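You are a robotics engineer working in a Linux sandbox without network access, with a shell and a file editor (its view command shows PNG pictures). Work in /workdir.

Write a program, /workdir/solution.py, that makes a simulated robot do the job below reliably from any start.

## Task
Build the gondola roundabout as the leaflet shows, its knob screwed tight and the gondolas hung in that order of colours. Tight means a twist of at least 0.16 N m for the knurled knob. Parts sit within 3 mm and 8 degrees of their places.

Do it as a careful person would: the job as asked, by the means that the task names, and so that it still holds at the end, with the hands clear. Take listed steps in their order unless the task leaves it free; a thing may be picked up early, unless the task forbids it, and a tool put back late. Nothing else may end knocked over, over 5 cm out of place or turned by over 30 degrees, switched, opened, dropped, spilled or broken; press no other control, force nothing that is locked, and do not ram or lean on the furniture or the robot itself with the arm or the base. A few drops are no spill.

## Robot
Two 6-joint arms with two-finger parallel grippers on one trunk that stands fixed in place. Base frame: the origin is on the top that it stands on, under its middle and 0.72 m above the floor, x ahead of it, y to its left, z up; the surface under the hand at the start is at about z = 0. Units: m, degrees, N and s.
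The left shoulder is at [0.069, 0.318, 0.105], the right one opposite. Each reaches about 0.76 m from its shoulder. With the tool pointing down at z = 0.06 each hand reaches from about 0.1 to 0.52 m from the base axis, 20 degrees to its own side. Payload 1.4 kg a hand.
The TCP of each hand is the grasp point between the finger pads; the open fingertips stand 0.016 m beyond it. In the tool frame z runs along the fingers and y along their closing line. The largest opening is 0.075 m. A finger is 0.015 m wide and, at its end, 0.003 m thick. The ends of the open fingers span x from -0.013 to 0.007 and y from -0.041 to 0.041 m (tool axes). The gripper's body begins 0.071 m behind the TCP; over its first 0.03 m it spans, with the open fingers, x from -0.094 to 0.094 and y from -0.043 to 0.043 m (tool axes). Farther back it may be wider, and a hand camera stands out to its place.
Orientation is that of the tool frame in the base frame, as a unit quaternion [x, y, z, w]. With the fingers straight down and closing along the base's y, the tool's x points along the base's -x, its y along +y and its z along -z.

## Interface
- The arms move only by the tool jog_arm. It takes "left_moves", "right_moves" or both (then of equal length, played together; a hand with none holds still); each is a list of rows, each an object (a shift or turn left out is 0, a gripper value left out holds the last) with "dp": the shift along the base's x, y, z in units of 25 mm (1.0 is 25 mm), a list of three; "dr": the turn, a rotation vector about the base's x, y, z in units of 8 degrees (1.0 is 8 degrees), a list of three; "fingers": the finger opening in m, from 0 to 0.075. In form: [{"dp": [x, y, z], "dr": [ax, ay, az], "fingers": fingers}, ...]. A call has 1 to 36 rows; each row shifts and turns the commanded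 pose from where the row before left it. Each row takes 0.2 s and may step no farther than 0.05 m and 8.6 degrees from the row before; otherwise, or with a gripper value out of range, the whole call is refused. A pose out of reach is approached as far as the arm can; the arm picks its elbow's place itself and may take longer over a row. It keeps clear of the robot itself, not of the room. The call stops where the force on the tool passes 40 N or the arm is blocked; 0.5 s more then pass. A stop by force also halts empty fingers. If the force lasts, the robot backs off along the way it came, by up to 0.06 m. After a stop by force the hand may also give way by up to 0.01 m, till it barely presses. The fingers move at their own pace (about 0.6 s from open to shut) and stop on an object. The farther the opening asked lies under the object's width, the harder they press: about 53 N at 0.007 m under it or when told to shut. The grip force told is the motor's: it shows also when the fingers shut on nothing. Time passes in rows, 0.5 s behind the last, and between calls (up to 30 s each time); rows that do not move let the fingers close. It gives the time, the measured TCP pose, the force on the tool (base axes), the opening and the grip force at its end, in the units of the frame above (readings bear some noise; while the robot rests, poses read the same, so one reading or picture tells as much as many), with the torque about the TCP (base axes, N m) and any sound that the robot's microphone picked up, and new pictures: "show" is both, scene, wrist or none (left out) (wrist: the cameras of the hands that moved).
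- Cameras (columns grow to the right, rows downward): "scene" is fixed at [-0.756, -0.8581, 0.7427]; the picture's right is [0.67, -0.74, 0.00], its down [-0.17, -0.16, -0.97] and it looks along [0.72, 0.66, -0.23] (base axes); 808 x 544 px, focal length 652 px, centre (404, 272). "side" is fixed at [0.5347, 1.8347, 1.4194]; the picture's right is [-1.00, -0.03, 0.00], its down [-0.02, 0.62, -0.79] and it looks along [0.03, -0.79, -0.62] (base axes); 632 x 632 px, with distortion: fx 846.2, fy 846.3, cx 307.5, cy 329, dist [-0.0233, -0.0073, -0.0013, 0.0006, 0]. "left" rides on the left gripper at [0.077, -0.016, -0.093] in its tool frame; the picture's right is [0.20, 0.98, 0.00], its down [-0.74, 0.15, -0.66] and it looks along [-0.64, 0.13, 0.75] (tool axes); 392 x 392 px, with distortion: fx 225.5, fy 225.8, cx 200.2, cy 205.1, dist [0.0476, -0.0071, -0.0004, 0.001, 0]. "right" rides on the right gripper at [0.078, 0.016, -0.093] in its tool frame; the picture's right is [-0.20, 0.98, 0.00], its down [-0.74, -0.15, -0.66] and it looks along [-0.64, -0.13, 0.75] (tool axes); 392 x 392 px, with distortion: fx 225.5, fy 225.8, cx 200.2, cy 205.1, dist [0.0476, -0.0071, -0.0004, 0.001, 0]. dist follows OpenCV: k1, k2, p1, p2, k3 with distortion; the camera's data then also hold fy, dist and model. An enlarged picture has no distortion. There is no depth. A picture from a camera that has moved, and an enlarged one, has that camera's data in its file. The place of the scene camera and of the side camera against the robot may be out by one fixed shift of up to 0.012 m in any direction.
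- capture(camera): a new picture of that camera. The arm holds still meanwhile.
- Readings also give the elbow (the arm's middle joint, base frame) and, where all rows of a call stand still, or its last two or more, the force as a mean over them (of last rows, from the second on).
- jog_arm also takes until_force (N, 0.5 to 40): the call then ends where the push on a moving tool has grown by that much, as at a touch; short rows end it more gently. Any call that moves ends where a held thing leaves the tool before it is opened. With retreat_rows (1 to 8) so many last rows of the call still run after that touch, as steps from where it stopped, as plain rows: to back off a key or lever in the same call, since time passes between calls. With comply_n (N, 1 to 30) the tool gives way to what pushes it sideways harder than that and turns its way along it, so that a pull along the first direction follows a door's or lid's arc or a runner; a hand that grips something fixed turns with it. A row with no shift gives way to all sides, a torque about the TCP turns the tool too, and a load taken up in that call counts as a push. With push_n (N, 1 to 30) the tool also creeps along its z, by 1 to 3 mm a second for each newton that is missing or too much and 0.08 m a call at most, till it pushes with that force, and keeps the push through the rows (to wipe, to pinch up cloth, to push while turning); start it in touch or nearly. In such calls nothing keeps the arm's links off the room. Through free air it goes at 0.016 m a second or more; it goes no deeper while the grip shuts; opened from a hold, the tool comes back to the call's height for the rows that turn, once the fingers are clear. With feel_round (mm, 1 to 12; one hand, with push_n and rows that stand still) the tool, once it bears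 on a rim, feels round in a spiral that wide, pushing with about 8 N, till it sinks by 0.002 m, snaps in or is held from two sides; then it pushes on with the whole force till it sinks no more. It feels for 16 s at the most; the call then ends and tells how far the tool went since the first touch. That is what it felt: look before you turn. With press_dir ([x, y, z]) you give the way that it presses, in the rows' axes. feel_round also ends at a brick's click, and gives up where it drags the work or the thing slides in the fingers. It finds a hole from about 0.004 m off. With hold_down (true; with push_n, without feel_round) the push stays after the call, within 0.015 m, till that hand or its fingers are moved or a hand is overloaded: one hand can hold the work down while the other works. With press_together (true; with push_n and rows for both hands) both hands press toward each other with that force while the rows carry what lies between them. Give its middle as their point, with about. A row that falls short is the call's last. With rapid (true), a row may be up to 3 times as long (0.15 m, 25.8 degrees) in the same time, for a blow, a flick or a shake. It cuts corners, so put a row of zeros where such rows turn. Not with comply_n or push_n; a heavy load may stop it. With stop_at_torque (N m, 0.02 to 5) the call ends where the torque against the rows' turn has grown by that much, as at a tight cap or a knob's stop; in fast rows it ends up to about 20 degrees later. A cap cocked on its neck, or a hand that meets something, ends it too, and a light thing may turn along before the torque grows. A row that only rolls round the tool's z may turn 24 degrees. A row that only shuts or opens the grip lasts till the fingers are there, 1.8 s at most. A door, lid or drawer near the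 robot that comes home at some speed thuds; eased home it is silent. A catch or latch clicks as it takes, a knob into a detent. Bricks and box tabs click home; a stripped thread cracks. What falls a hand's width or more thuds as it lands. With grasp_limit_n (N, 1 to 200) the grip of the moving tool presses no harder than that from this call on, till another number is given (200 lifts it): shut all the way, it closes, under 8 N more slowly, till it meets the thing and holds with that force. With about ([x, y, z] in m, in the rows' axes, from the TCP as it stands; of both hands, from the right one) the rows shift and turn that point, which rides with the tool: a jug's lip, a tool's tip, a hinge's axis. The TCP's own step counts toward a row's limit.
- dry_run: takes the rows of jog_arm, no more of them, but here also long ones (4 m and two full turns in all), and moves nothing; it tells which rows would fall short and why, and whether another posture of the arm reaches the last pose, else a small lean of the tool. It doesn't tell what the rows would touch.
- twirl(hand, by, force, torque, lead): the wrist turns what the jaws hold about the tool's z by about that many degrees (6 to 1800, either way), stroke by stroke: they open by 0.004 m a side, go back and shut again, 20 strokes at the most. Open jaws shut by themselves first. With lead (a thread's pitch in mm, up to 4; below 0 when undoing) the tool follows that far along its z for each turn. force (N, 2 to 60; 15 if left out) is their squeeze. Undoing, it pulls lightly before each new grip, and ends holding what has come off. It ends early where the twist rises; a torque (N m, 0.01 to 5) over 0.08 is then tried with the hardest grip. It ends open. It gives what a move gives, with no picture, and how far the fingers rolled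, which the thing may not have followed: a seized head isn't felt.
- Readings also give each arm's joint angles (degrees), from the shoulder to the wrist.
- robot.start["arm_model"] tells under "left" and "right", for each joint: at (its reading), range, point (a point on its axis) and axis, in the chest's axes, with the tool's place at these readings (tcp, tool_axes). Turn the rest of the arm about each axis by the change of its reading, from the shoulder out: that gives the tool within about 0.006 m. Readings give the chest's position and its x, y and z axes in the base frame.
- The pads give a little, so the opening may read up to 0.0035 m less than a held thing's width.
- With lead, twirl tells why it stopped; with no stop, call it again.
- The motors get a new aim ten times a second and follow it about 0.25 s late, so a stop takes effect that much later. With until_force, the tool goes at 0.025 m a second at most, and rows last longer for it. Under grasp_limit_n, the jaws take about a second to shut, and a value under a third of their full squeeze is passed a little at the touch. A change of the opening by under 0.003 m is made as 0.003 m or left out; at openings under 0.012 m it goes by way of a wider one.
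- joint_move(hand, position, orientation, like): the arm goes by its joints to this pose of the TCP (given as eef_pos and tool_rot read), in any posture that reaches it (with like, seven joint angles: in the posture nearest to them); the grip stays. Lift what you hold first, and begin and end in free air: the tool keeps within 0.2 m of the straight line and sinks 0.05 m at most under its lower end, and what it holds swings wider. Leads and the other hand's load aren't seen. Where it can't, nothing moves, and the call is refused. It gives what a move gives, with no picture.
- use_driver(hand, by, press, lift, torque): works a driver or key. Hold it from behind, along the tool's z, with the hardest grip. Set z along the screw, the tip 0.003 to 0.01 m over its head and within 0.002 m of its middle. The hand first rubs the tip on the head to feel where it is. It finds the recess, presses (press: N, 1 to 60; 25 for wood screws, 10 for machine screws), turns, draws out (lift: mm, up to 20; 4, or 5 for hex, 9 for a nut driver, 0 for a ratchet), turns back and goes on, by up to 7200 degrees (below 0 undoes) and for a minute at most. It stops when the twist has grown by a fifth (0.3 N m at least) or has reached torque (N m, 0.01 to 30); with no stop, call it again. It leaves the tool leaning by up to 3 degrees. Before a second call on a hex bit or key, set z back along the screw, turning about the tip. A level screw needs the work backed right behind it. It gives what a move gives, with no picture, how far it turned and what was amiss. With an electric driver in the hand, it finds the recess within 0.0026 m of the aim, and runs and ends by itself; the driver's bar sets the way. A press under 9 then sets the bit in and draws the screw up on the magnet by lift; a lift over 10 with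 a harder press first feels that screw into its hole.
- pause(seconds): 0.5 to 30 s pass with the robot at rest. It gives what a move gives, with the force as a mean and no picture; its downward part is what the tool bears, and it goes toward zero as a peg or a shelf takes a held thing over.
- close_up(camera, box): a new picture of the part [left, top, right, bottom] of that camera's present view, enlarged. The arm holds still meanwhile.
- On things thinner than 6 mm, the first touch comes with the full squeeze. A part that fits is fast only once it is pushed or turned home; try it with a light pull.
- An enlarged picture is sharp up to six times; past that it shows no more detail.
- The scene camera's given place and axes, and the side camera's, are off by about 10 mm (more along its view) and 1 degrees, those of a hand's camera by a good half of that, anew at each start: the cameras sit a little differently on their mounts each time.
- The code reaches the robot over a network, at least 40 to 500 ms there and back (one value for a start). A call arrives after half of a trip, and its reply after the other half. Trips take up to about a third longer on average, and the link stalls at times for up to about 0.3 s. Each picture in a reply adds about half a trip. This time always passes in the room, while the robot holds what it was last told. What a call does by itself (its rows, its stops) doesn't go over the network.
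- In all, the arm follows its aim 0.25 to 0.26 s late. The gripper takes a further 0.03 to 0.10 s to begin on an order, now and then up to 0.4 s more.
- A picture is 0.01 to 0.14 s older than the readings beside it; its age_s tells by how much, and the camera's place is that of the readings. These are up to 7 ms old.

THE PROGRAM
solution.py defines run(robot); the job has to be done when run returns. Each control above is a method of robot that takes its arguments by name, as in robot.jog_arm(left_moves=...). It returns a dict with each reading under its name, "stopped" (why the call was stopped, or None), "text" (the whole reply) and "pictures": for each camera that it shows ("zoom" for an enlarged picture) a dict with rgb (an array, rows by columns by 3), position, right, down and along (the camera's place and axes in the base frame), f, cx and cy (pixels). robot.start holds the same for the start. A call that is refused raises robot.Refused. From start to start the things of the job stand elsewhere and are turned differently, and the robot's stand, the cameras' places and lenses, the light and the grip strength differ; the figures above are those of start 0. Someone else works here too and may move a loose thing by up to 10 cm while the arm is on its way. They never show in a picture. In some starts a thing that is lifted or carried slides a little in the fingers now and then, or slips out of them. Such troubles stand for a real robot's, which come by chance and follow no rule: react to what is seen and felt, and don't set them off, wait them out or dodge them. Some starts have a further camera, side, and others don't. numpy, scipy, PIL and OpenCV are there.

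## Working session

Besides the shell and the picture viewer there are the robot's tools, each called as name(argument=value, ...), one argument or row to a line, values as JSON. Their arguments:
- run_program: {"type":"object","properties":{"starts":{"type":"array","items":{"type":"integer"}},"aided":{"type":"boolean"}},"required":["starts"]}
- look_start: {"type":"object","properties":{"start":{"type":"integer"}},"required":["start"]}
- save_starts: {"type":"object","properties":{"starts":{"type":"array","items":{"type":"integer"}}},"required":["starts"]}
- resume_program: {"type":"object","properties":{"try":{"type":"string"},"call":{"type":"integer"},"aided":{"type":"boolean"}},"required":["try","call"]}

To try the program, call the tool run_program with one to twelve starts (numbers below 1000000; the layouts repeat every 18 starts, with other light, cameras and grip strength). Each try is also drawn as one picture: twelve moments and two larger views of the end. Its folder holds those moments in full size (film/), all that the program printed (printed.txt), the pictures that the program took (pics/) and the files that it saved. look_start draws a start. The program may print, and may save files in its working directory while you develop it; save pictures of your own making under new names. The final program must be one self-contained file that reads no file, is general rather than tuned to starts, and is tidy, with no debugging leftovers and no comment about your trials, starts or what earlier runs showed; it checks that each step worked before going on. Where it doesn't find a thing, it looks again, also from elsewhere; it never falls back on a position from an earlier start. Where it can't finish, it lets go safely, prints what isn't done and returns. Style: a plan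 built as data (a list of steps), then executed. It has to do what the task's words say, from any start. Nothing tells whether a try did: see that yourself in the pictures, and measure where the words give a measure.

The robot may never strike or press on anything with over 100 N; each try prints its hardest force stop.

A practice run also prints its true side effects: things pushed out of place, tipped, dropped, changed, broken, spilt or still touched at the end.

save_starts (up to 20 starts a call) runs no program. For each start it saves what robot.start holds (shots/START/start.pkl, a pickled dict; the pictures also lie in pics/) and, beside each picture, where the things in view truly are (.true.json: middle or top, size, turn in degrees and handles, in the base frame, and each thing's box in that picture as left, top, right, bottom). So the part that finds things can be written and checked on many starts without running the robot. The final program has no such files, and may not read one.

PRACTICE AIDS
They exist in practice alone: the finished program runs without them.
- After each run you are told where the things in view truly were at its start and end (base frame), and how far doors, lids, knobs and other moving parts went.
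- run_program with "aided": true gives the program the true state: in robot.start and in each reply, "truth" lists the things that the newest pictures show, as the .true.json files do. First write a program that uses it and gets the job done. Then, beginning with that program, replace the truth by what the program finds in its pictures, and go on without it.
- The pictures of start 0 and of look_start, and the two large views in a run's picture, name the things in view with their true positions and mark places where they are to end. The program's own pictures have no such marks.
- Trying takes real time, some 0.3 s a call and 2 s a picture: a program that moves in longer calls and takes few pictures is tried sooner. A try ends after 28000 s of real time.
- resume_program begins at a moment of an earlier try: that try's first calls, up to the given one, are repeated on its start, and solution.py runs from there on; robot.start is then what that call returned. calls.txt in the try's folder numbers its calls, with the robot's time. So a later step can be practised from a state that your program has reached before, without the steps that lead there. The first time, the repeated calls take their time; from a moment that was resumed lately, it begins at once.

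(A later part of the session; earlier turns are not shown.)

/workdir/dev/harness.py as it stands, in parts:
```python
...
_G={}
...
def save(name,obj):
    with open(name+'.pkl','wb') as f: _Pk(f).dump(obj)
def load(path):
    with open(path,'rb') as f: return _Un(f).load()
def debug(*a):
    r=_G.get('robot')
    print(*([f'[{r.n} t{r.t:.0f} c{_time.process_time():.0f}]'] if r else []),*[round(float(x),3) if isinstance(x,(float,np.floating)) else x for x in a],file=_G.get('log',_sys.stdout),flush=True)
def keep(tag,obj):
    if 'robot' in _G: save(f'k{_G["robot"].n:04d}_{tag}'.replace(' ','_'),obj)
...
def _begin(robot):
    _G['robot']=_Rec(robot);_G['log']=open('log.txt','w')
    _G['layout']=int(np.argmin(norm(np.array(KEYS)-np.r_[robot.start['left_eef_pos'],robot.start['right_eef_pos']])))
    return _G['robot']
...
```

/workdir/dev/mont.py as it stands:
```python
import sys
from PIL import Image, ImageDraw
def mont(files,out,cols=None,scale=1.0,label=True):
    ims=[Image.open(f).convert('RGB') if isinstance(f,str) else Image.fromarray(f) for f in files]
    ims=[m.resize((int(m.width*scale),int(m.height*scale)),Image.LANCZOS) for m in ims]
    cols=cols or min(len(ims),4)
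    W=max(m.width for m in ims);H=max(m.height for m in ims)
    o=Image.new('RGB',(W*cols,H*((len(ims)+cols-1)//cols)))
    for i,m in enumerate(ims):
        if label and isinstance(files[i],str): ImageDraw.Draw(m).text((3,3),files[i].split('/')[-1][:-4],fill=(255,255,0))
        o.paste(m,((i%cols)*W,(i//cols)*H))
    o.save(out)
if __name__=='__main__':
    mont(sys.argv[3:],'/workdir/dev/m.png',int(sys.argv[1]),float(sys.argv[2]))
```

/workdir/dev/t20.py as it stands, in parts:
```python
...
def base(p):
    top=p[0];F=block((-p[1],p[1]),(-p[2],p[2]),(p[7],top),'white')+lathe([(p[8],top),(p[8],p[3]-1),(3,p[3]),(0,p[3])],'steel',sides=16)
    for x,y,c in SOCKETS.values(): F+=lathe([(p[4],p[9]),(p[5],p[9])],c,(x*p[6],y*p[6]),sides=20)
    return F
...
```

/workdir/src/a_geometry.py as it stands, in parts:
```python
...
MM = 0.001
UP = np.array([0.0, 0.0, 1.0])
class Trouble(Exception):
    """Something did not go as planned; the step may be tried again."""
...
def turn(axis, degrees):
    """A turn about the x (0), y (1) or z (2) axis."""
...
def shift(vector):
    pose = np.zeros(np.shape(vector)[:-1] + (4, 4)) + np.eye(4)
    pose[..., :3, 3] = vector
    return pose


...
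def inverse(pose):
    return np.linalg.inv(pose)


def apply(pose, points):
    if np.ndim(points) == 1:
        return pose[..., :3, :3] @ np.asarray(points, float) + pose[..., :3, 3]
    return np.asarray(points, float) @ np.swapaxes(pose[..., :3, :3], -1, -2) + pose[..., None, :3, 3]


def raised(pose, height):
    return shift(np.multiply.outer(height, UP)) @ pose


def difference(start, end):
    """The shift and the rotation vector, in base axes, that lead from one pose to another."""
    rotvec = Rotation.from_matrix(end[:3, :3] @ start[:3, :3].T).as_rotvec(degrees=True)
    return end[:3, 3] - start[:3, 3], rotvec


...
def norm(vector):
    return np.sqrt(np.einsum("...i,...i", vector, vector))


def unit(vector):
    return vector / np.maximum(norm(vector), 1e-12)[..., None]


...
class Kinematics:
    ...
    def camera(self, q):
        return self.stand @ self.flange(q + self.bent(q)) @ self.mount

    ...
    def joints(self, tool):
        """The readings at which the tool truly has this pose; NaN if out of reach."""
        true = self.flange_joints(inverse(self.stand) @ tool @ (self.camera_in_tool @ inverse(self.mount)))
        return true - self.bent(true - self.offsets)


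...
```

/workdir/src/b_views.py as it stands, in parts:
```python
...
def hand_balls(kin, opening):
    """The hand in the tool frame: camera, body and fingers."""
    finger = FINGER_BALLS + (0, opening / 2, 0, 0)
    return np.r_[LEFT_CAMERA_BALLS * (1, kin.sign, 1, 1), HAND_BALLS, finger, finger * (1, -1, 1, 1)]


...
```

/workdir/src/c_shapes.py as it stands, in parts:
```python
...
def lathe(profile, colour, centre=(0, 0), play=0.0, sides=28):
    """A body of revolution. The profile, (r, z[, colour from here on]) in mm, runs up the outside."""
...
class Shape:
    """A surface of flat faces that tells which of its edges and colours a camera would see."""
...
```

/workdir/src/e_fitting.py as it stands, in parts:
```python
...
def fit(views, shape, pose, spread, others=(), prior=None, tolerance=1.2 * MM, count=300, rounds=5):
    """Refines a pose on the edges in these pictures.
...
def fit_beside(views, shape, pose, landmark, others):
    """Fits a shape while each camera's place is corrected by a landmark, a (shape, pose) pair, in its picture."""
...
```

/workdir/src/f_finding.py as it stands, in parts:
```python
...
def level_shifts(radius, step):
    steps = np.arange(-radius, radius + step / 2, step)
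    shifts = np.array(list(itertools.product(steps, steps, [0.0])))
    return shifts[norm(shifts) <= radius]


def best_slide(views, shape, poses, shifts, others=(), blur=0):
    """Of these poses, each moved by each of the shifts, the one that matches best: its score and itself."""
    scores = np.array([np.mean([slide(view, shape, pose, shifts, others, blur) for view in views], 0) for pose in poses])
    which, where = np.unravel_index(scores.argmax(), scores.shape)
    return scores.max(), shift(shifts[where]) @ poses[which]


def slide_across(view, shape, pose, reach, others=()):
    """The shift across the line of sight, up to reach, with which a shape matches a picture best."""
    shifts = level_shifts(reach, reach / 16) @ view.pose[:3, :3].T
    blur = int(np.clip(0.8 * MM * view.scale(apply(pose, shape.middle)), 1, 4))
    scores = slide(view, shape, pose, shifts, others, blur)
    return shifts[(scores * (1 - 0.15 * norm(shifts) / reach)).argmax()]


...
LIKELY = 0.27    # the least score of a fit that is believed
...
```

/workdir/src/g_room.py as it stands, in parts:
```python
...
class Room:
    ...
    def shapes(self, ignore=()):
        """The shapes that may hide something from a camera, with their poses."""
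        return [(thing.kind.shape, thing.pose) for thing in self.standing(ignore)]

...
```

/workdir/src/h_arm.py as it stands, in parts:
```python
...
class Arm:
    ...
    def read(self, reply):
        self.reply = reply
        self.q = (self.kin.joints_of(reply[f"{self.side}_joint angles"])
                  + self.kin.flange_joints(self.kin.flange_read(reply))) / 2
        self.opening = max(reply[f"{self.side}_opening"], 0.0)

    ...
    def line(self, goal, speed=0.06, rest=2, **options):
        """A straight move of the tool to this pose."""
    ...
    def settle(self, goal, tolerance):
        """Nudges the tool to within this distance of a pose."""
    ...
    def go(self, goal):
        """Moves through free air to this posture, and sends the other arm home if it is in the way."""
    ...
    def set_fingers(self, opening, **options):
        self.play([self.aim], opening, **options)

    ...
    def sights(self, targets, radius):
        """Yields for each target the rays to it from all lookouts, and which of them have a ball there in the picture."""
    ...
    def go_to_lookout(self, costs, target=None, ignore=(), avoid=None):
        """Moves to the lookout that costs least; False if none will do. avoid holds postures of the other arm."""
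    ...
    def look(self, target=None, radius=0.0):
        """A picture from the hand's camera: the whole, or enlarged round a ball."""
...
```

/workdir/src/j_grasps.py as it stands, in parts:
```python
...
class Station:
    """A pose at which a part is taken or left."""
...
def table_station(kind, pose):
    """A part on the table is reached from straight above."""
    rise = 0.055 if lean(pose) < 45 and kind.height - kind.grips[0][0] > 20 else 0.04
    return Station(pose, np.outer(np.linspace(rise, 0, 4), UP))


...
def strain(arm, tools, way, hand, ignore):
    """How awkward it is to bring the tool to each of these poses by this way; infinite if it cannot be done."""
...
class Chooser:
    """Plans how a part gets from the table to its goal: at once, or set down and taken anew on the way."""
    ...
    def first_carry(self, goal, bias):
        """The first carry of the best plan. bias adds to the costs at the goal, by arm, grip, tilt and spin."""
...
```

```bash
cd /workdir; cat src/i_survey.py src/j_grasps.py; cat dev/harness.py dev/build.py dev/t22.py dev/keys.py
```

```text
# ---------------------------------------------------------------- the survey

def grid(xs, ys, z):
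    return np.array(list(itertools.product(xs, ys, [z])))


def cells_round(place, radius):
    return norm((TABLE_GRID - place)[..., :2]) < radius


class Surveyor:
    """Looks over the table with both hands' cameras, calibrates the arms and finds the things."""

    def __init__(self, room, arms):
        self.room, self.arms, self.views = room, arms, []
        self.kins = [arm.kin for arm in arms]

    def cover(self, arm, points, need, count, near, variety=0.0):
        """Takes up to count pictures that best show the points that need it, from as near as near (m)."""
        def worth(rays):
            return np.minimum(near / norm(rays), 1) ** 2 * (0.15 - 0.55 * unit(rays)[:, 2])

        promise = np.array([worth(rays) * seen for rays, seen in arm.sights(points, 0.012)], np.float16)
        novelty = np.full(len(arm.lookouts), 90.0)
        for _ in range(count):
            gains = sum(wanted * row.astype(np.float32) for wanted, row in zip(need, promise))
            if not arm.go_to_lookout(-gains / gains.max() * (novelty > 20) - variety * novelty / 90):
                break
            view = arm.look()
            self.views.append(view)
            eye = view.pose[:3, 3]
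            shown = view.shows(view.project(points), 8) & (view.depth(points) > 0.05)
            shown &= gaps_to([self.room.fixtures], sight_lines(eye, points)).min(1) > 0
            need *= 1 - worth(points - eye) * shown
            novelty = np.minimum(novelty, norm(arm.lookouts - arm.q))

    def adjust(self, tolerances):
        """Adjusts the arms' calibration and the things' poses to all the pictures."""
        for tolerance in tolerances:
            sightings = []
            for thing in self.room.standing():
                shape, others = thing.kind.shape, self.room.shapes([thing])
                views = self.views if shape.reach > 0.1 else best_views(self.views, thing.middle, shape.reach, 6)
                found = [find_edges(view, shape, thing.pose, tolerance, others, 500 if shape.reach > 0.1 else 120) for view in views]
                sightings += [(thing, edges.weigh(thing.pose)) for edges in found if len(edges.points) > 30]
            calibrate(self.kins, sightings, 2)

    def raise_hands(self):
        for arm in self.arms:
            arm.swing(np.array([arm.q[0], 0, 62, 80, 0, arm.q[5]]))
            arm.regain_aim()
            arm.play([arm.aim] * 3, WIDE, show="wrist")
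            arm.kin.take_mount(arm.reply)

    def find_bearings(self):
        """From high up, finds the fingers, the base and the tray, and by that the furniture."""
        room, points = self.room, grid(np.arange(0.15, 0.5, 0.06), np.arange(-0.45, 0.5, 0.06), 0.03)
        for arm in self.arms:
            self.cover(arm, points, np.ones(len(points)), 5, 0.5, variety=0.2)
            locate_fingers(arm.kin, [view for view in self.views if view.kin is arm.kin])
            arm.set_fingers(0.0)
            arm.go(arm.home)
        for view in self.views:
            view.place()
            view.hide([apply(view.tool, block) for block in gripper_blocks(view.opening)], 3)
        room.base.pose = locate_base(self.views)
        calibrate(self.kins, sight_base(self.views, room.base), 4)
        room.tray.pose = locate_tray(self.views, room.base)
        room.unseen = UNSEEN_PARTS

    def calibrate_arms(self):
        """Looks at the base from unlike postures, and adjusts the arms' models to the pictures."""
        base = self.room.base
        points = apply(base.pose, np.r_[grid((-90, 0, 90), (-90, 0, 90), PLATE_TOP), [(0, 0, MAST_TOP)] * 2] * MM)
        for arm in self.arms:
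            arm.place_lookouts()
            self.cover(arm, points, np.ones(len(points)), 4, 0.3, variety=0.5)
            arm.go(arm.home)
        calibrate(self.kins, sight_base(self.views, base), 4)
        for view in self.views:
            view.place()
        self.room.tray.pose = locate_tray(self.views, base)
        self.adjust([3 * MM, MM])

    def look_over_table(self):
        """Returns new pictures of the whole table."""
        first = len(self.views)
        points = apply(self.room.tray.pose, grid(np.arange(-0.35, 0.31, 0.05), np.arange(-0.66, 0.5, 0.05), 0.02))
        points = points[(gaps_to([self.room.fixtures], np.insert(points, 3, 0.0, 1)) > 0.01) & (points[:, 0] > -0.1)]
        need = np.where(self.room.level(points) > 0, 1.0, 0.5)
        for arm in self.arms:
            own = norm(points - arm.kin.foot) < norm(points - arm.other.kin.foot) + 0.05
            arm.place_lookouts()
            self.cover(arm, points[own], need[own] * arm.random.uniform(0.5, 1, own.sum()), 4 + int(8 * own.mean()), 0.25)
            arm.go(arm.home)
        return self.views[first:]

    def look_round(self, place, radius, count):
        """Returns new pictures of the table round a place."""
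        first, arm = len(self.views), min(self.arms, key=lambda a: norm(place - a.kin.foot))
        points = place * (1, 1, 0) + level_shifts(radius, radius / 3) + UP * 0.025
        self.cover(arm, points, np.ones(len(points)), count, 0.12 + radius, variety=0.3)
        return self.views[first:]

    def find(self, part, views, cells):
        """Looks for a part in these pictures; at a doubtful find, it takes a closer look."""
        for _ in range(2):
            found = locate_part(self.room, part.kind, views, cells)
            if found and found.score < min(part.kind.sure, 1.3 * LIKELY):
                place = apply(found.pose, part.kind.spot)
                debug("doubt", part.name, found.score, place)  # dev
                cells = cells & ~cells_round(place, 0.03)
                found = locate_part(self.room, part.kind, self.look_round(place, 0.04, 3), cells_round(place, 0.06))
                if not found or found.score < LIKELY:
                    continue
            part.pose = found and found.pose
            debug("found", part.name, found and (round(found.score, 2), found.pose[:3, 3], lean(found.pose).round()))  # dev
            break

    def find_parts(self, views):
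        """Finds all parts whose place is not known, the most telling ones first."""
        for fresh in (False, True):
            missing = [part for part in self.room.parts if part.pose is None]
            if missing and fresh:
                views = self.look_over_table()
            for part in sorted(missing, key=lambda p: list(KINDS.values()).index(p.kind)):
                self.find(part, views, cells_round(UP, np.inf))

    def survey(self):
        self.raise_hands()
        self.find_bearings()
        views = list(self.views)
        self.calibrate_arms()
        views += self.look_over_table()
        self.adjust([3 * MM, MM, 0.3 * MM])
        self.find_parts(views)
        self.adjust([MM, 0.3 * MM])
        self.views, self.room.unseen = [], []


# ---------------------------------------------------------------- choosing how to hold a part

PINCH = np.array([0, 0, 10 * MM])    # the point between the pads that goes on a part's axis
GAPE = 5.5 * MM                      # how far each open finger stands off a part
TILTS, SPINS = np.arange(-150, 151, 6), np.arange(0, 360, 15)
EXTRA_CARRY = 6.0                    # what setting a part down on the way costs


@dataclass(eq=False)
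class Station:
    """A pose at which a part is taken or left."""
    pose: np.ndarray
    way: np.ndarray     # the shifts from that pose through which the hand comes, the farthest first


def table_station(kind, pose):
    """A part on the table is reached from straight above."""
    rise = 0.055 if lean(pose) < 45 and kind.height - kind.grips[0][0] > 20 else 0.04
    return Station(pose, np.outer(np.linspace(rise, 0, 4), UP))


@lru_cache(None)
def grasps_of(kind):
    """By grip, tilt and spin: the tool in the part's frame, the part's width, and whether the hand fits there."""
    heights, widths = np.transpose(kind.grips) * MM
    tools = raised(pointing(SPINS, TILTS[:, None]) @ shift(-PINCH), heights[:, None, None])
    widths = widths[:, None, None] + np.zeros(tools.shape[:3])
    fits = np.ones(widths.shape, bool)
    if kind.shape.period == 180:
        widths[..., SPINS % 180 == 90] = FLAG_THICKNESS * MM
        fits[..., SPINS % 90 > 0] = False
    for grip, (_, width) in enumerate(kind.grips):
        finger = FINGER_BALLS + (0, width * MM / 2 + 2 * MM, 0, 0)
        hand = np.r_[HAND_BALLS, LEFT_CAMERA_BALLS, finger, finger * (1, -1, 1, 1)]
        fits[grip] &= gaps_to([kind.solids], placed(tools[grip], hand)).min(-1) > 1.5 * MM
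        if heights[grip] > (kind.height - 4) * MM:
            fits[grip, np.abs(TILTS) > 72] = False
    return tools, widths, fits


def strain(arm, tools, way, hand, ignore):
    """How awkward it is to bring the tool to each of these poses by this way; infinite if it cannot be done."""
    q = arm.kin.joints(shift(way)[:, None] @ tools)
    slack, costs = arm.kin.slack(q).min(0), np.full(len(tools), np.inf)
    for batch in batches(np.flatnonzero((slack > 2) & (np.abs(q[..., 4]).max(0) < 76)), 60):
        gap = arm.clearance(q[:, batch], hand, ignore, alone=True).min(0)
        costs[batch] = np.where(gap > 2 * MM, 0.014 / np.maximum(gap, MM), np.inf)
    return costs + np.nan_to_num(5 / slack.clip(1) + (q[-1, :, 4] / 55) ** 2 + (q[-1, :, 5] / 150) ** 2)


@dataclass
class Carry:
    """An arm takes a part and brings it to a station."""
    arm: Arm
    tool_in_part: np.ndarray
    width: float
    to: Station


class Chooser:
    """Plans how a part gets from the table to its goal: at once, or set down and taken anew on the way."""

    def __init__(self, room, arms, part):
        self.room, self.arms, self.part, self.kind = room, arms, part, part.kind
        self.tools, self.widths, self.fits = grasps_of(part.kind)

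    def costs(self, station):
        """By arm, grip, tilt and spin: how awkward that grasp is at this station."""
        tools = station.pose @ self.tools
        level = np.abs(tools[..., 2, 1]) < (0.2 if lean(station.pose) > 45 else 0.5)
        costs = np.full((len(self.arms),) + self.widths.shape, np.inf)
        for own, arm in zip(costs, self.arms):
            for width in np.unique(self.widths):
                some = self.fits & level & (self.widths == width)
                own[some] = strain(arm, tools[some], station.way, hand_balls(arm.kin, width + 2 * GAPE), [self.part])
        return costs

    def with_symmetry(self, costs):
        """A part may be left in any pose that looks the same, so each grasp costs as little as the best of its like."""
        like = (SPINS[:, None] - SPINS) % (self.kind.shape.period or 1) == 0
        return np.where(like, costs[..., None, :], np.inf).min(-1)

    def free_spots(self, count):
        """Level, roomy places for setting the part down, near the middle of the table first."""
        radius = max(self.kind.shape.reach, 0.03)
        places = grid(np.arange(0.16, 0.45, 0.01), np.arange(-0.35, 0.6, 0.01), 0.0)
        levels = self.room.level(places[:, None] + heading(np.arange(0, 360, 45)) * min(radius + 0.012, 0.055))
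        places[:, 2] = levels.max(1)
        space = np.min([solid.distances(places + UP * 0.015) for group in self.room.obstacles([self.part]) for solid in group], 0)
        worth = np.minimum(space - radius, 0.05) - 0.15 * norm(places - (0.26, 0.02, 0)) + places[:, 2]
        worth[(np.ptp(levels, axis=1) > 0) | (space < 0.92 * radius + 0.006)] = -np.inf
        for _ in range(count):
            if np.isfinite(worth.max()):
                spot = places[worth.argmax()]
                worth[norm(places - spot) < 0.09] = -np.inf
                yield spot

    def relays(self, spot):
        """The stations at which the part could rest on this spot."""
        kind, poses = self.kind, []
        if kind.steady:
            poses += list(upright(spot, np.arange(0, kind.shape.period or 1, 15)))
        if kind.lying and (lean(self.part.pose) > 45 or not kind.steady):
            lying = raised(turn(2, np.arange(0, 360, 30)) @ turn(1, kind.lying[0]), kind.lying[1] * MM)
            poses += list(shift(spot - apply(lying, kind.shape.middle) * (1, 1, 0)) @ lying)
        return [table_station(kind, pose) for pose in poses
                if gaps_to(self.room.obstacles([self.part]), placed(pose, kind.balls)).min() > 6 * MM]

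    def first_carry(self, goal, bias):
        """The first carry of the best plan. bias adds to the costs at the goal, by arm, grip, tilt and spin."""
        start, end = self.costs(table_station(self.kind, self.part.pose)), self.with_symmetry(self.costs(goal)) + bias
        plans, takes = [(start + end, goal)], {}
        for tried, spot in enumerate(self.free_spots(6)):
            if min(total.min() for total, _ in plans) < EXTRA_CARRY * (1.8 + tried):
                break
            takes.update({relay: self.costs(relay) for relay in self.relays(spot)})
            leaves = {relay: self.with_symmetry(costs) + EXTRA_CARRY for relay, costs in takes.items()}
            onward = np.min([end] + [leaves[relay] + (takes[relay] + end).min() for relay in takes], 0)
            plans[1:] = [(start + leaves[relay] + (takes[relay] + onward).min(), relay) for relay in takes]
        total, to = min(plans, key=lambda plan: plan[0].min())
        if np.isinf(total.min()):
            raise Trouble(f"no way to hold the {self.part.name} was found")
        arm, *grasp = np.unravel_index(total.argmin(), total.shape)
        debug("carry", self.part.name, self.arms[arm].side, "grip", grasp[0], "tilt", TILTS[grasp[1]], "cost", total.min(), start[(arm, *grasp)], "goal" if to is goal else (to.pose[:3, 3], to.pose[:3, 2]))  # dev
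        return Carry(self.arms[arm], self.tools[tuple(grasp)], self.widths[tuple(grasp)], to)


# ---- development harness (never in the final program)
import pickle as _pickle, sys as _sys, time as _time, os as _os, traceback as _tb, io as _io
cv2.setNumThreads(0)
np.set_printoptions(precision=3,suppress=True,linewidth=220)
class _Pk(_pickle.Pickler):
    def persistent_id(s,o):
        if isinstance(o,type) and globals().get(o.__name__) is o and o.__module__==Kind.__module__: return ('c',o.__name__)
        if isinstance(o,Kind): return ('k',[n for n,k in KINDS.items() if k is o][0])
        if isinstance(o,_Rec): return ('r',0)
class _Un(_pickle.Unpickler):
    def persistent_load(s,p): return {'c':lambda:globals()[p[1]],'k':lambda:KINDS[p[1]],'r':lambda:_G.get('robot')}[p[0]]()
_G={}
def _vstate(v):
    d=dict(v.__dict__);d['cache']={};d['clear']=np.packbits(d['clear']);return d
def _vset(v,d):
    v.__dict__.update(d);v.clear=np.unpackbits(v.clear)[:v.size.prod()].reshape(v.size[::-1]).copy()
View.__getstate__=_vstate;View.__setstate__=_vset
def save(name,obj):
    with open(name+'.pkl','wb') as f: _Pk(f).dump(obj)
def load(path):
    with open(path,'rb') as f: return _Un(f).load()
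def debug(*a):
    r=_G.get('robot')
    print(*([f'[{r.n} t{r.t:.0f} c{_time.process_time():.0f}]'] if r else []),*[round(float(x),3) if isinstance(x,(float,np.floating)) else x for x in a],file=_G.get('log',_sys.stdout),flush=True)
def keep(tag,obj):
    if 'robot' in _G: save(f'k{_G["robot"].n:04d}_{tag}'.replace(' ','_'),obj)
class _Rec:
    def __init__(s,robot): s.r=robot;s.start=robot.start;s.Refused=robot.Refused;s.n=0;s.t=0;s.truth={}
    def __getattr__(s,name):
        def call(**k):
            r=getattr(s.r,name)(**k);s.n+=1;s.t=r.get('time_s',s.t)
            for t in r.get('truth') or []: s.truth[t['name']]=t
            return r
        return call
def _begin(robot):
    _G['robot']=_Rec(robot);_G['log']=open('log.txt','w')
    _G['layout']=int(np.argmin(norm(np.array(KEYS)-np.r_[robot.start['left_eef_pos'],robot.start['right_eef_pos']])))
    return _G['robot']
def resume(robot,path):
    robot=_begin(robot);S=load(path)
    for a in S.arms: a.read(robot.start)
    return S
import glob,sys,re
src=''.join(open(f).read() for f in sorted(glob.glob('/workdir/src/*.py')))
if sys.argv[1:]==['final']:
    out=''.join(l for l in src.splitlines(True) if not l.rstrip().endswith('# dev')).rstrip()+'\n'
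else:
    out="import os\nos.environ['OPENBLAS_NUM_THREADS']='1'\n"+src+''.join(open('/workdir/dev/'+f+'.py').read()+'\n' for f in ['keys','harness']+sys.argv[1:])
compile(out,'solution.py','exec');open('/workdir/solution.py','w').write(out);print(len(out.splitlines()),'lines')
from lib import *
import io
from lib import _G
def goals(room):
    B=room.base.pose;G={}
    for n,k in (('blue flag','near right'),('red flag','near left'),('fir 1','far right'),('fir 2','far left')):
        x,y,_=SOCKETS[k];G[n]=(B@shift(np.array([x*78,y*78,9])*MM),None,np.outer([.035,.015,0],UP))
    for n,z in (('house',21),('roof',51),('long sleeve',73),('short sleeve',109),('ring',133),('wheel',142),('knob',166)):
        zz=max(z,142);G[n]=(B@shift(UP*z*MM),B@shift(UP*zz*MM),np.outer([.192-zz*MM,.178-zz*MM,0],UP))
    for i,c in enumerate(("blue","yellow","red","purple","orange","green")):
        P=B@turn(2,-90-60*i)@shift((.0765,0,.09));G[c+' gondola']=(P,None,np.array([P[:3,0]*.028+UP*.008,P[:3,0]*.014+UP*.008,UP*.022,0*UP]))
    return G
for s in map(int,sys.argv[1:]):
    S=load(f'found{s}.pkl');room=S.room;room.unseen=[];t0=time.time();out=[]
    if room.things['fir 2'].pose is None:
        t=[t for t in truth(s) if t['tilt']==102][0];P=turn(2,{5:2,11:5}[s])@turn(1,102);room.things['fir 2'].pose=shift(np.array(t['centre'])+{5:(.013,.003,0),11:(0,0,0)}[s]-apply(P,UP*.0345))@P
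    for n,(final,at,way) in goals(room).items():
        part=room.things[n];goal=Station(final if at is None else at,way);o=[]
        bias=np.zeros((2,len(part.kind.grips),1,1));bias[1]+=10;bias[:,1:]=np.inf
        for i in range(4):
            _G['log']=io.StringIO()
            try:c=Chooser(room,S.arms,part).first_carry(goal,bias)
            except Trouble: o.append('NONE');break
            w=_G['log'].getvalue().split(' grip ')[1].split();o.append('%s%s%s:%.0f(%.0f)'%(c.arm.side[0],'b' if w[0]=='1' else '',w[2],float(w[4]),float(w[5])))
            if c.to is goal:break
            part.pose=c.to.pose
        part.pose=final;out.append(n[:3]+n.split()[-1][0]+' '+' '.join(o))
    print(s,'%.0fs'%(time.time()-t0),' | '.join(out),flush=True)
KEYS=[[0.1867, 0.6298, 0.1095, 0.3981, -0.295, 0.1215], [0.1909, 0.6283, 0.1094, 0.3973, -0.2949, 0.1217], [0.2232, 0.5058, 0.1131, 0.397, -0.2942, 0.1214], [0.1884, 0.6274, 0.114, 0.3982, -0.2941, 0.1212], [0.2174, 0.51, 0.1141, 0.3979, -0.2947, 0.1213], [0.3967, 0.294, 0.1181, 0.3977, -0.2943, 0.1246], [0.1867, 0.63, 0.1084, 0.3981, -0.2946, 0.1216], [0.2156, 0.5109, 0.117, 0.3973, -0.2945, 0.1243], [0.2032, 0.6243, 0.1093, 0.3966, -0.2953, 0.1221], [0.1864, 0.6299, 0.1091, 0.398, -0.2948, 0.1217], [0.397, 0.2939, 0.1139, 0.3975, -0.2949, 0.1217], [0.2138, 0.6195, 0.1076, 0.3981, -0.2941, 0.1209], [0.3969, 0.294, 0.1141, 0.3972, -0.2943, 0.122], [0.3974, 0.2943, 0.1135, 0.398, -0.2946, 0.1211], [0.233, 0.6114, 0.1069, 0.3983, -0.2942, 0.1213], [0.2016, 0.5197, 0.1135, 0.3974, -0.2944, 0.1214], [0.185, 0.6274, 0.0989, 0.3978, -0.295, 0.121], [0.186, 0.6296, 0.1078, 0.3979, -0.2944, 0.1213]]
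```

```bash
cd /workdir; cat dev/lib.py; cat dev/x4.py; cat dev/x3.py; ls runs
```

```text
import glob,pickle,sys,os,json,time
os.environ.setdefault('OPENBLAS_NUM_THREADS','1')
sys.path.insert(0,'/workdir/dev')
for _f in sorted(glob.glob('/workdir/src/*.py')): exec(compile(open(_f).read(),_f,'exec'),globals())
for _f in ('keys','harness'): exec(compile(open(f'/workdir/dev/{_f}.py').read(),f'/workdir/dev/{_f}.py','exec'),globals())
from mont import mont
def load_survey(run):
    s=int(run.split('start')[-1]); st=pickle.load(open(f'/workdir/shots/{s}/start.pkl','rb'))
    kins={h:Kinematics(h,st) for h in ('left','right')}
    D=[pickle.load(open(f,'rb')) for f in sorted(glob.glob(run+'/c[lr]*.pkl'))]
    for h,k in kins.items():
        Ms=[inverse(pose_of(d[h+'_eef_pos'],Rotation.from_quat(d[h+'_tool_rot']).as_rotvec(degrees=True)))@camera_pose(d['pic']) for d in D if d['cam']==h]
        k.told_mount=moved(k.told_mount,*np.median([difference(k.told_mount,m) for m in Ms],0));k.set_calibration(np.zeros(20));k.camera_in_tool=k.told_mount
    V=[View(d['pic'],kins[d['cam']],d[d['cam']+'_opening']) for d in D]
    for v in V: v.hide_own_gripper(.012)
    T={}
    for d in D:
        for t in d['truth'] or []: T[(t['name'],tuple(np.round(t['centre'],2)))]=t
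    return kins,V,list(T.values())
def draw(v,items,S=2,n=500):
    im=cv2.resize(v.rgb,None,fx=S,fy=S,interpolation=cv2.INTER_CUBIC)
    for sh,pose in items:
        m=edge_marks(v,sh,pose,n)
        for p in m[1][v.shows(m[1])&(v.depth(apply(pose,m[0]))>.02)]:
            u,w=((p+.5)*S-.5).round().astype(int);im[w,u]=(0,255,255)
    return im
def basecal(s):
    kins,V,T=load_survey(f'/workdir/runs/008_start{s}')
    pose,found=locate_base(V,.009);base=Thing('base',KINDS['base'],pose)
    calibrate(list(kins.values()),[(base,e) for e in found],4)
    for tol in (.003,.001,.0002):
        S=[(base,find_edges(v,base.kind.shape,base.pose,tol,count=500).weigh(base.pose)) for v in V];S=[x for x in S if len(x[1].points)>50]
        calibrate(list(kins.values()),S,2)
    return kins,V,T,base
def ortho(V,frame,z=0,xr=(-.35,.45),yr=(-.85,.7),res=.001):
    G=np.stack(np.meshgrid(np.arange(xr[1],xr[0],-res),np.arange(yr[1],yr[0],-res),z,indexing='ij'),-1)[:,:,0];X=apply(frame,G)
    best=np.zeros(X.shape[:2]);im=np.zeros(X.shape,np.uint8)
    for v in V:
        p=v.project(X);r=X-v.pose[:3,3];w=v.shows(p)*(v.depth(X)>.6*norm(r))*(-unit(r)[...,2]);m=w>best;im[m]=sample(v.rgb,p)[m];best=np.maximum(best,w)
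    for x in np.arange(np.ceil(xr[0]*10+.01)/10,xr[1],.1):
        u=int(round((xr[1]-x)/res));im[u,::4]=255;cv2.putText(im,'%.1f'%x,(0,u),0,.4,(255,255,0))
    for y in np.arange(np.ceil(yr[0]*10+.01)/10,yr[1],.1):
        u=int(round((yr[1]-y)/res));im[::4,u]=255;cv2.putText(im,'%.1f'%y,(u,10),0,.4,(255,255,0))
    return im
def truth(s):
    T={}
    for f in glob.glob(f'/workdir/shots/{s%18}/pics/*.true.json'):
        for t in json.load(open(f))['things']: T[(t['name'],tuple(np.round(t['centre'],2)))]=t
    return list(T.values())
TN={'roundabout base':'base','toy fir':'fir','red slalom flag':'red flag','blue slalom flag':'blue flag','station house':'house','station roof':'roof','long mast sleeve':'long sleeve','short mast sleeve':'short sleeve','bearing ring':'ring','lift wheel':'wheel'}
def true_things(s):
    out=[]
    for t in truth(s):
        n=TN.get(t['name'],t['name'])
        if n in KINDS and t['tilt']<2: out.append(Thing(n,KINDS[n],upright([*t['centre'][:2],t['foot_top_z'][0]],t['yaw']+(0 if n=='wheel' else 90))))
    return out
def cal_errors(V,s):
    E={'left':[],'right':[]};TT=true_things(s)
    for t in TT:
        if t.name in('base','wheel'):continue
        for v in best_views(V,t.middle,.03,6):
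            sc,P=best_slide([v],t.kind.shape,[t.pose],level_shifts(.02,.001)@v.pose[:3,:3].T,[(o.kind.shape,o.pose) for o in TT if o is not t])
            if sc>.45:E[v.kin.side].append(norm(P[:3,3]-t.pose[:3,3])*1000)
    return {h:np.percentile(e,[50,90,100]).round(1).tolist() for h,e in E.items() if e}
def survey(s):
    return load(sorted(glob.glob(f'/workdir/runs/01[567]_start{s}/survey.pkl'))[-1])
def crop(v,items,centre,radius,size=200,n=260):
    c=v.project(centre);h=radius*v.scale(centre);S=size/(2*h)
    M=np.array([[S,0,size/2-.5-S*c[0]],[0,S,size/2-.5-S*c[1]]]);im=cv2.warpAffine(v.rgb,M,(size,size),flags=cv2.INTER_CUBIC)
    for sh,pose in items:
        m=edge_marks(v,sh,pose,n)
        for p in m[1][v.shows(m[1])&(v.depth(apply(pose,m[0]))>.02)]:
            u,w=(M@[*p,1]).round().astype(int)
            if 0<=u<size and 0<=w<size: im[w,u]=(0,255,255)
    return im
def run(robot):
    robot=_begin(robot)
    room=Room([]);arms=[Arm(robot,room,s) for s in ('left','right')];arms[0].other,arms[1].other=arms[::-1]
    S=Surveyor(room,arms);S.raise_hands();arm=arms[0];room.unseen=[];L=[];rng=np.random.default_rng(_G['layout'])
    arm.set_fingers(0.)
    for pos,yaw,tilt in (((.27,.42,.23),25,35),((.33,.45,.14),25,20),((.40,.45,.22),40,45)):
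        T=shift(pos)@pointing(yaw,tilt);Q=arm.kin.joints(T);debug(Q,arm.kin.weight_torques(Q));arm.swing(Q,2)
        for i in range(36):
            q0=arm.q;sg=np.where(np.abs(Q-q0)>.6,np.sign(Q-q0),rng.choice([-1,1],6))
            on=rng.random(6)<(.5 if i%2 else .8)
            amp=sg*on*(np.array([.55,.8,1.,1.,.45,.5])+rng.random(6)*np.array([.5,.7,.9,1.,1.2,1.5]))
            n=arm.neutral(q0);arm.play([n+amp,n,n]);L.append(('p',q0,amp,arm.q,arm.kin.weight_torques(q0)))
        for i in range(10):
            q0=arm.q;G=raised(arm.tool,(-1)**(i+1)*.008) if i%2==0 else T;arm.line(G,speed=.015);L.append(('l',q0,arm.kin.joints(G),arm.q,difference(G,arm.tool)[0]))
    save('pulses',L)
NAMES=["blue flag","red flag","fir 1","fir 2","house","roof","long sleeve","short sleeve","ring","wheel","knob"]+[c+" gondola" for c in ("blue","yellow","red","purple","orange","green")]
def run(robot):
    robot=_begin(robot)
    room=Room(NAMES);arms=[Arm(robot,room,s) for s in ('left','right')];arms[0].other,arms[1].other=arms[::-1]
    S=Surveyor(room,arms)
    try:
        for f in (S.raise_hands,S.find_bearings,S.calibrate_arms,S.look_over_table):
            f();debug(f.__name__,len(S.views))
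            for v in S.views: v.cache={}
    except Exception: debug(_tb.format_exc());print('failed')
    save('survey',S)
    import resource;debug(resource.getrusage(0).ru_maxrss)
002_start0
003_start0
004_start0
005_start12
005_start7
006_start12
006_start7
007_start0
008_start0
008_start1
008_start2
008_start3
008_start4
008_start5
008_start6
008_start7
008_start8
009_start0
009_start2
009_start4
010_start0
010_start1
010_start2
010_start3
011_start1
011_start2
011_start3
012_start0
013_start0
013_start5
014_start0
014_start5
015_start1
016_start0
016_start11
016_start14
016_start16
016_start2
016_start5
016_start6
016_start8
017_start10
017_start12
017_start13
017_start15
017_start17
017_start3
017_start4
017_start7
017_start9
018_start12
018_start13
018_start4
```

View /workdir/start0/pics/000_scene.png

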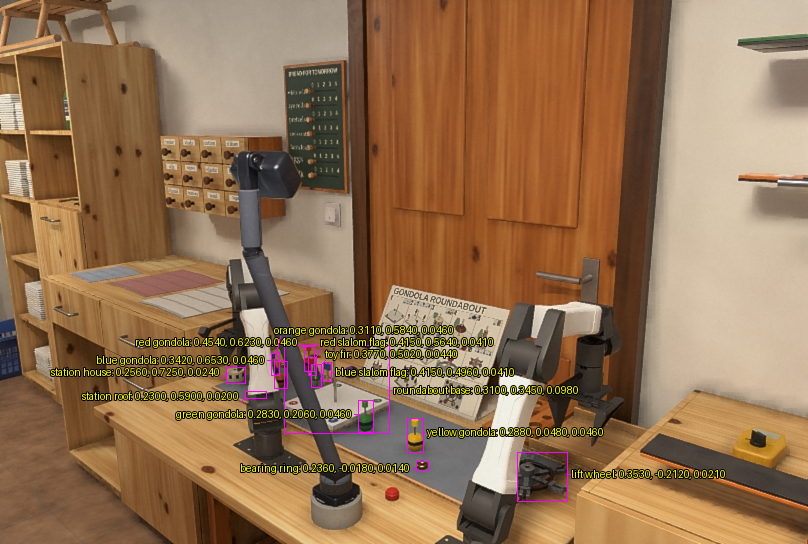

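```bash
cd /workdir; ls runs/017_start12 runs/017_start12/film runs/009_start0; tail -5 runs/017_start12/calls.txt; cat runs/017_start12/printed.txt | head; cd dev; timeout 300 python t22.py 12 13
```

```text
runs/009_start0:
calls.txt
film
film.png
fir_c.pkl
fir_c.png
fir_c_f.pkl
fir_c_f.png
flag_c.pkl
flag_c.png
flag_c_f.pkl
flag_c_f.png
fork_a.pkl
fork_a.png
fork_a_f.pkl
fork_a_f.png
fork_b.pkl
fork_b.png
fork_b_f.pkl
fork_b_f.png
gondola_a.pkl
gondola_a.png
gondola_a_f.pkl
gondola_a_f.png
gondola_b.pkl
gondola_b.png
gondola_b_f.pkl
gondola_b_f.png
hole.pkl
hole.png
hole_f.pkl
hole_f.png
house_c.pkl
house_c.png
house_c_f.pkl
house_c_f.png
knob_a.pkl
knob_a.png
knob_a_f.pkl
knob_a_f.png
knob_b.pkl
knob_b.png
knob_b_f.pkl
knob_b_f.png
log.txt
mast.pkl
mast.png
mast_f.pkl
mast_f.png
pics
printed.txt
ring_a.pkl
ring_a.png
ring_a_f.pkl
ring_a_f.png
ring_b.pkl
ring_b.png
ring_b_f.pkl
ring_b_f.png
roof_c.pkl
roof_c.png
roof_c_f.pkl
roof_c_f.png
sleeve_a.pkl
sleeve_a.png
sleeve_a_f.pkl
sleeve_a_f.png
sleeve_b.pkl
sleeve_b.png
sleeve_b_f.pkl
sleeve_b_f.png
sleeve_c.pkl
sleeve_c.png
sleeve_c_f.pkl
sleeve_c_f.png
solution.py
wheel_a.pkl
wheel_a.png
wheel_a_f.pkl
wheel_a_f.png
wheel_b.pkl
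wheel_b.png
wheel_b_f.pkl
wheel_b_f.png

runs/017_start12:
calls.txt
film
film.png
log.txt
pics
printed.txt
solution.py
survey.pkl

runs/017_start12/film:
00_0s.png
01_20s.png
02_40s.png
03_62s.png
04_82s.png
05_121s.png
06_151s.png
07_188s.png
08_234s.png
09_278s.png
10_329s.png
11_367s.png
96 353.3 s jog_arm
97 353.8 s capture
98 358.7 s jog_arm
99 359.1 s capture
100 366.6 s jog_arm
12 10s bluf l18:2(1) | redf l18:1(1) | fir1 l18:2(1) | fir2 l24:2(1) | houh l36:1(1) | roor l30:2(1) | lons l30:2(1) | shos l42:3(1) | rinr l42:3(2) | whew r42:12(1) | knok l42:6(4) | blug l36:2(1) | yelg l36:3(1) | redg l36:2(1) | purg l30:3(1) | orag l36:2(0) | greg l30:2(1)
13 11s bluf l18:1(1) | redf l18:1(1) | fir1 l24:2(1) | fir2 l18:2(1) | houh l36:1(1) | roor l30:2(1) | lons l30:2(1) | shos r12:10(1) l36:2(1) | rinr l42:3(2) | whew r24:10(1) l42:2(1) | knok l42:4(2) | blug l36:2(1) | yelg l36:2(1) | redg l42:2(1) | purg l36:2(0) | orag l36:2(1) | greg l42:3(1)
```

```bash
cd /workdir; cat > src/k_handling.py <<'EOF'
# ---------------------------------------------------------------- taking, carrying and leaving a part

class Handler:
    """Takes parts from the table and brings them to a station."""

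    def __init__(self, surveyor):
        self.surveyor, self.room, self.arms = surveyor, surveyor.room, surveyor.arms

    def sight(self, arm, part):
        """Makes sure from close by that a part still rests where it was, and refines its pose."""
        shape, others = part.kind.shape, self.room.shapes([part])
        view = arm.look(part.middle, shape.reach + 0.015)
        pose = best_slide([view], shape, [part.pose], level_shifts(12 * MM, 0.7 * MM), others, blur=3)[1]
        found = fit([view], shape, pose, (0.01, 0.01, 0.3 * MM, 0.5, 0.5, 4), others, tolerance=1.5 * MM)
        debug("sight", part.name, found.score, found.edges, found.colour, found.shown, *difference(part.pose, found.pose))  # dev
        keep("sight " + part.name, (view, part.pose, found.pose))  # dev
        if found.score < LIKELY:
            raise Trouble(f"the {part.name} is no longer where it was")
        part.pose = found.pose

    def take(self, part, carry):
        arm, way = carry.arm, table_station(part.kind, part.pose).way
        arm.set_fingers(carry.width + 2 * GAPE)
        arm.go(arm.kin.joints(shift(way[0]) @ part.pose @ carry.tool_in_part))
        self.sight(arm, part)
        tool = part.pose @ carry.tool_in_part
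        arm.line(tool, 0.04)
        debug("down", *difference(tool, arm.tool))  # dev
        arm.settle(tool, MM)
        debug("settled", *difference(tool, arm.tool))  # dev
        self.sight(arm, part)
        arm.set_fingers(0.0)
        debug("gripped", arm.opening, carry.width, arm.reply[arm.side + "_gripper_force"], *difference(tool, arm.tool))  # dev
        in_tool = inverse(arm.tool) @ part.pose
        arm.load, arm.load_in_tool, part.pose = part, in_tool, None
        arm.line(shift(way[0]) @ arm.tool, 0.04)

    def deliver(self, arm, station):
        """Brings the held part to the start of a station's way. Returns the station, turned as suits the arm."""
        spins = turn(2, np.arange(0, 360, arm.load.kind.shape.period or 5))
        tools = station.pose @ spins @ inverse(arm.load_in_tool)
        costs = strain(arm, tools, station.way, hand_balls(arm.kin, arm.opening + 2 * GAPE), [])
        if np.isinf(costs.min()):
            raise Trouble(f"the {arm.load.name} cannot be brought there as it is held")
        arm.go(arm.kin.joints(shift(station.way[0]) @ tools[costs.argmin()]))
        return Station(station.pose @ spins[costs.argmin()], station.way)

    def watch(self, arm, target, radius, postures):
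        """Sends the other hand to look at a place from the side, across the line of sight of this one."""
        own = unit((target - arm.kin.camera(arm.q)[:3, 3]) * (1, 1, 0))
        rays, seen = next(arm.other.sights([target], radius))
        costs = 4 * np.abs(norm(rays) - 0.2) + 2 * (unit(rays * (1, 1, 0)) @ own) ** 2 + 2 * (unit(rays)[:, 2] + 0.35) ** 2
        if not arm.other.go_to_lookout(np.where(seen, costs, np.inf), target, avoid=postures):
            raise Trouble(f"the {arm.other.side} hand cannot see the place")

    def measure(self, arm, landmark, focus, radius):
        """Sees with both cameras where the held part is, beside a landmark."""
        shape, pose, others = arm.load.kind.shape, arm.tool @ arm.load_in_tool, self.room.shapes([self.room.base])
        views = [looker.look(focus, radius) for looker in (arm.other, arm)]
        keep("measure " + arm.load.name, (views, pose, landmark[1]))  # dev
        for view in views:
            view.pose = shift(-slide_across(view, *landmark, 5 * MM, [(shape, pose), *others])) @ view.pose
            pose = shift(slide_across(view, shape, pose, 6 * MM, others)) @ pose
        found, mark = fit_beside(views, shape, pose, landmark, others)
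        debug("measure", found.score, found.edges, mark.score, *difference(arm.tool @ arm.load_in_tool, found.pose))  # dev
        arm.load_in_tool = inverse(arm.tool) @ found.pose
        return found.pose


EOF
cat >> dev/harness.py <<'EOF'
def resume_found(robot):
    robot=_begin(robot);S=load(f'/workdir/dev/found{_G["lay"]}.pkl');S.room.unseen=[];S.views=[]
    for a in S.arms: a.read(robot.start);a.lead=np.zeros(6);a.stickiness=np.zeros((6,2))
    return S
EOF
cat > dev/x5.py <<'EOF'
def run(robot):
    _G['lay']=12;S=resume_found(robot);H=Handler(S);room=S.room
    try:
        part=room.things['blue flag'];B=room.base.pose
        seat=B@shift(np.array([-78,-78,9])*MM);goal=Station(seat,np.outer([.035,.015,0],UP))
        bias=np.zeros((2,1,1,1));bias[1]+=10
        c=Chooser(room,S.arms,part).first_carry(goal,bias);arm=c.arm
        H.take(part,c);goal=H.deliver(arm,goal)
        mouth=apply(seat,UP*.012)
        H.watch(arm,mouth+UP*.02,.05,arm.kin.joints(shift(goal.way)@goal.pose@inverse(arm.load_in_tool)))
        ring=Shape(lathe([(12.95,0.2),(4.5,0.2)],'blue'));lm=(ring,shift(mouth))
        arm.line(raised(goal.pose,.02)@inverse(arm.load_in_tool),.03)
        for i in range(2):
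            p=H.measure(arm,lm,mouth+UP*.03,.05);debug('rel',*difference(goal.pose,p))
    except Exception: debug(_tb.format_exc())
    save('state',H)
EOF
python dev/build.py x5
```

```text
1954 lines
```

resume_program(
  try="017_start12",
  call=100,
)

```text
start 12: the program ran to its end; ended at 367 s after 0 calls; force stops 0; side effects: none; picture: runs/019_start12/film.png
truly, at the start (base frame, m): roundabout base middle [0.31, 0.145, 0.098], turned -90.0 degrees; toy fir middle [0.444, 0.513, 0.044], turned -42.0 degrees; toy fir middle [0.457, 0.295, 0.044], turned 53.0 degrees; red slalom flag middle [0.415, 0.364, 0.041], turned -90.0 degrees; blue slalom flag middle [0.415, 0.296, 0.041], turned -90.0 degrees; station house middle [0.202, 0.514, 0.024], turned 62.0 degrees; station roof middle [0.23, 0.39, 0.02], turned -90.0 degrees; long mast sleeve middle [0.23, 0.305, 0.027], turned -90.0 degrees; short mast sleeve middle [0.226, -0.288, 0.021], turned 174.0 degrees; lift wheel middle [0.277, -0.434, 0.021], turned -137.0 degrees; red gondola middle [0.315, 0.313, 0.046], turned 24.0 degrees; yellow gondola middle [0.305, -0.18, 0.046], turned -90.0 degrees; blue gondola middle [0.338, 0.491, 0.046], turned 42.0 degrees; green gondola middle [0.282, -0.131, 0.046], turned 89.0 degrees; orange gondola middle [0.308, 0.43, 0.046], turned 111.0 degrees; purple gondola middle [0.374, 0.288, 0.046], turned -151.0 degrees
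truly, at the end (base frame, m): roundabout base middle [0.31, 0.145, 0.098], turned -90.0 degrees; toy fir middle [0.444, 0.513, 0.044], turned -42.0 degrees; toy fir middle [0.457, 0.295, 0.044], turned 53.0 degrees; red slalom flag middle [0.415, 0.364, 0.041], turned -90.0 degrees; blue slalom flag middle [0.415, 0.296, 0.041], turned -90.0 degrees; station house middle [0.202, 0.514, 0.024], turned 62.0 degrees; station roof middle [0.23, 0.39, 0.02], turned -90.0 degrees; long mast sleeve middle [0.23, 0.305, 0.027], turned -90.0 degrees; short mast sleeve middle [0.226, -0.288, 0.021], turned 174.0 degrees; lift wheel middle [0.277, -0.434, 0.021], turned -137.0 degrees; red gondola middle [0.315, 0.313, 0.046], turned 24.0 degrees; yellow gondola middle [0.305, -0.18, 0.046], turned -90.0 degrees; blue gondola middle [0.338, 0.491, 0.046], turned 42.0 degrees; green gondola middle [0.282, -0.131, 0.046], turned 89.0 degrees; orange gondola middle [0.308, 0.43, 0.046], turned 111.0 degrees; purple gondola middle [0.374, 0.288, 0.046], turned -151.0 degrees
```

```bash
cd /workdir; cat runs/019_start12/log.txt
```

```text
[0 t0 c1] carry blue flag left grip 0 tilt 18 cost 1.645 0.822 goal
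[0 t0 c1] Traceback (most recent call last):
  File "solution.py", line 1945, in run
    H.take(part,c);goal=H.deliver(arm,goal)
    ~~~~~~^^^^^^^^
  File "solution.py", line 1842, in take
    arm.set_fingers(carry.width + 2 * GAPE)
    ~~~~~~~~~~~~~~~^^^^^^^^^^^^^^^^^^^^^^^^
  File "solution.py", line 1499, in set_fingers
    self.play([self.aim], opening, **options)
    ~~~~~~~~~^^^^^^^^^^^^^^^^^^^^^^^^^^^^^^^^
  File "solution.py", line 1416, in play
    self.read(self.robot.jog_arm(**{f"{self.side}_moves": batch}, **options))
              ^^^^^^^^^^^^^^^^^^
AttributeError: 'NoneType' object has no attribute 'jog_arm'
```

```bash
cd /workdir; sed -i 's/for a in S.arms: a.read(robot.start);a.lead/for a in S.arms: a.robot=robot;a.read(robot.start);a.lead/' dev/harness.py; python dev/build.py x5
```

```text
1954 lines
```

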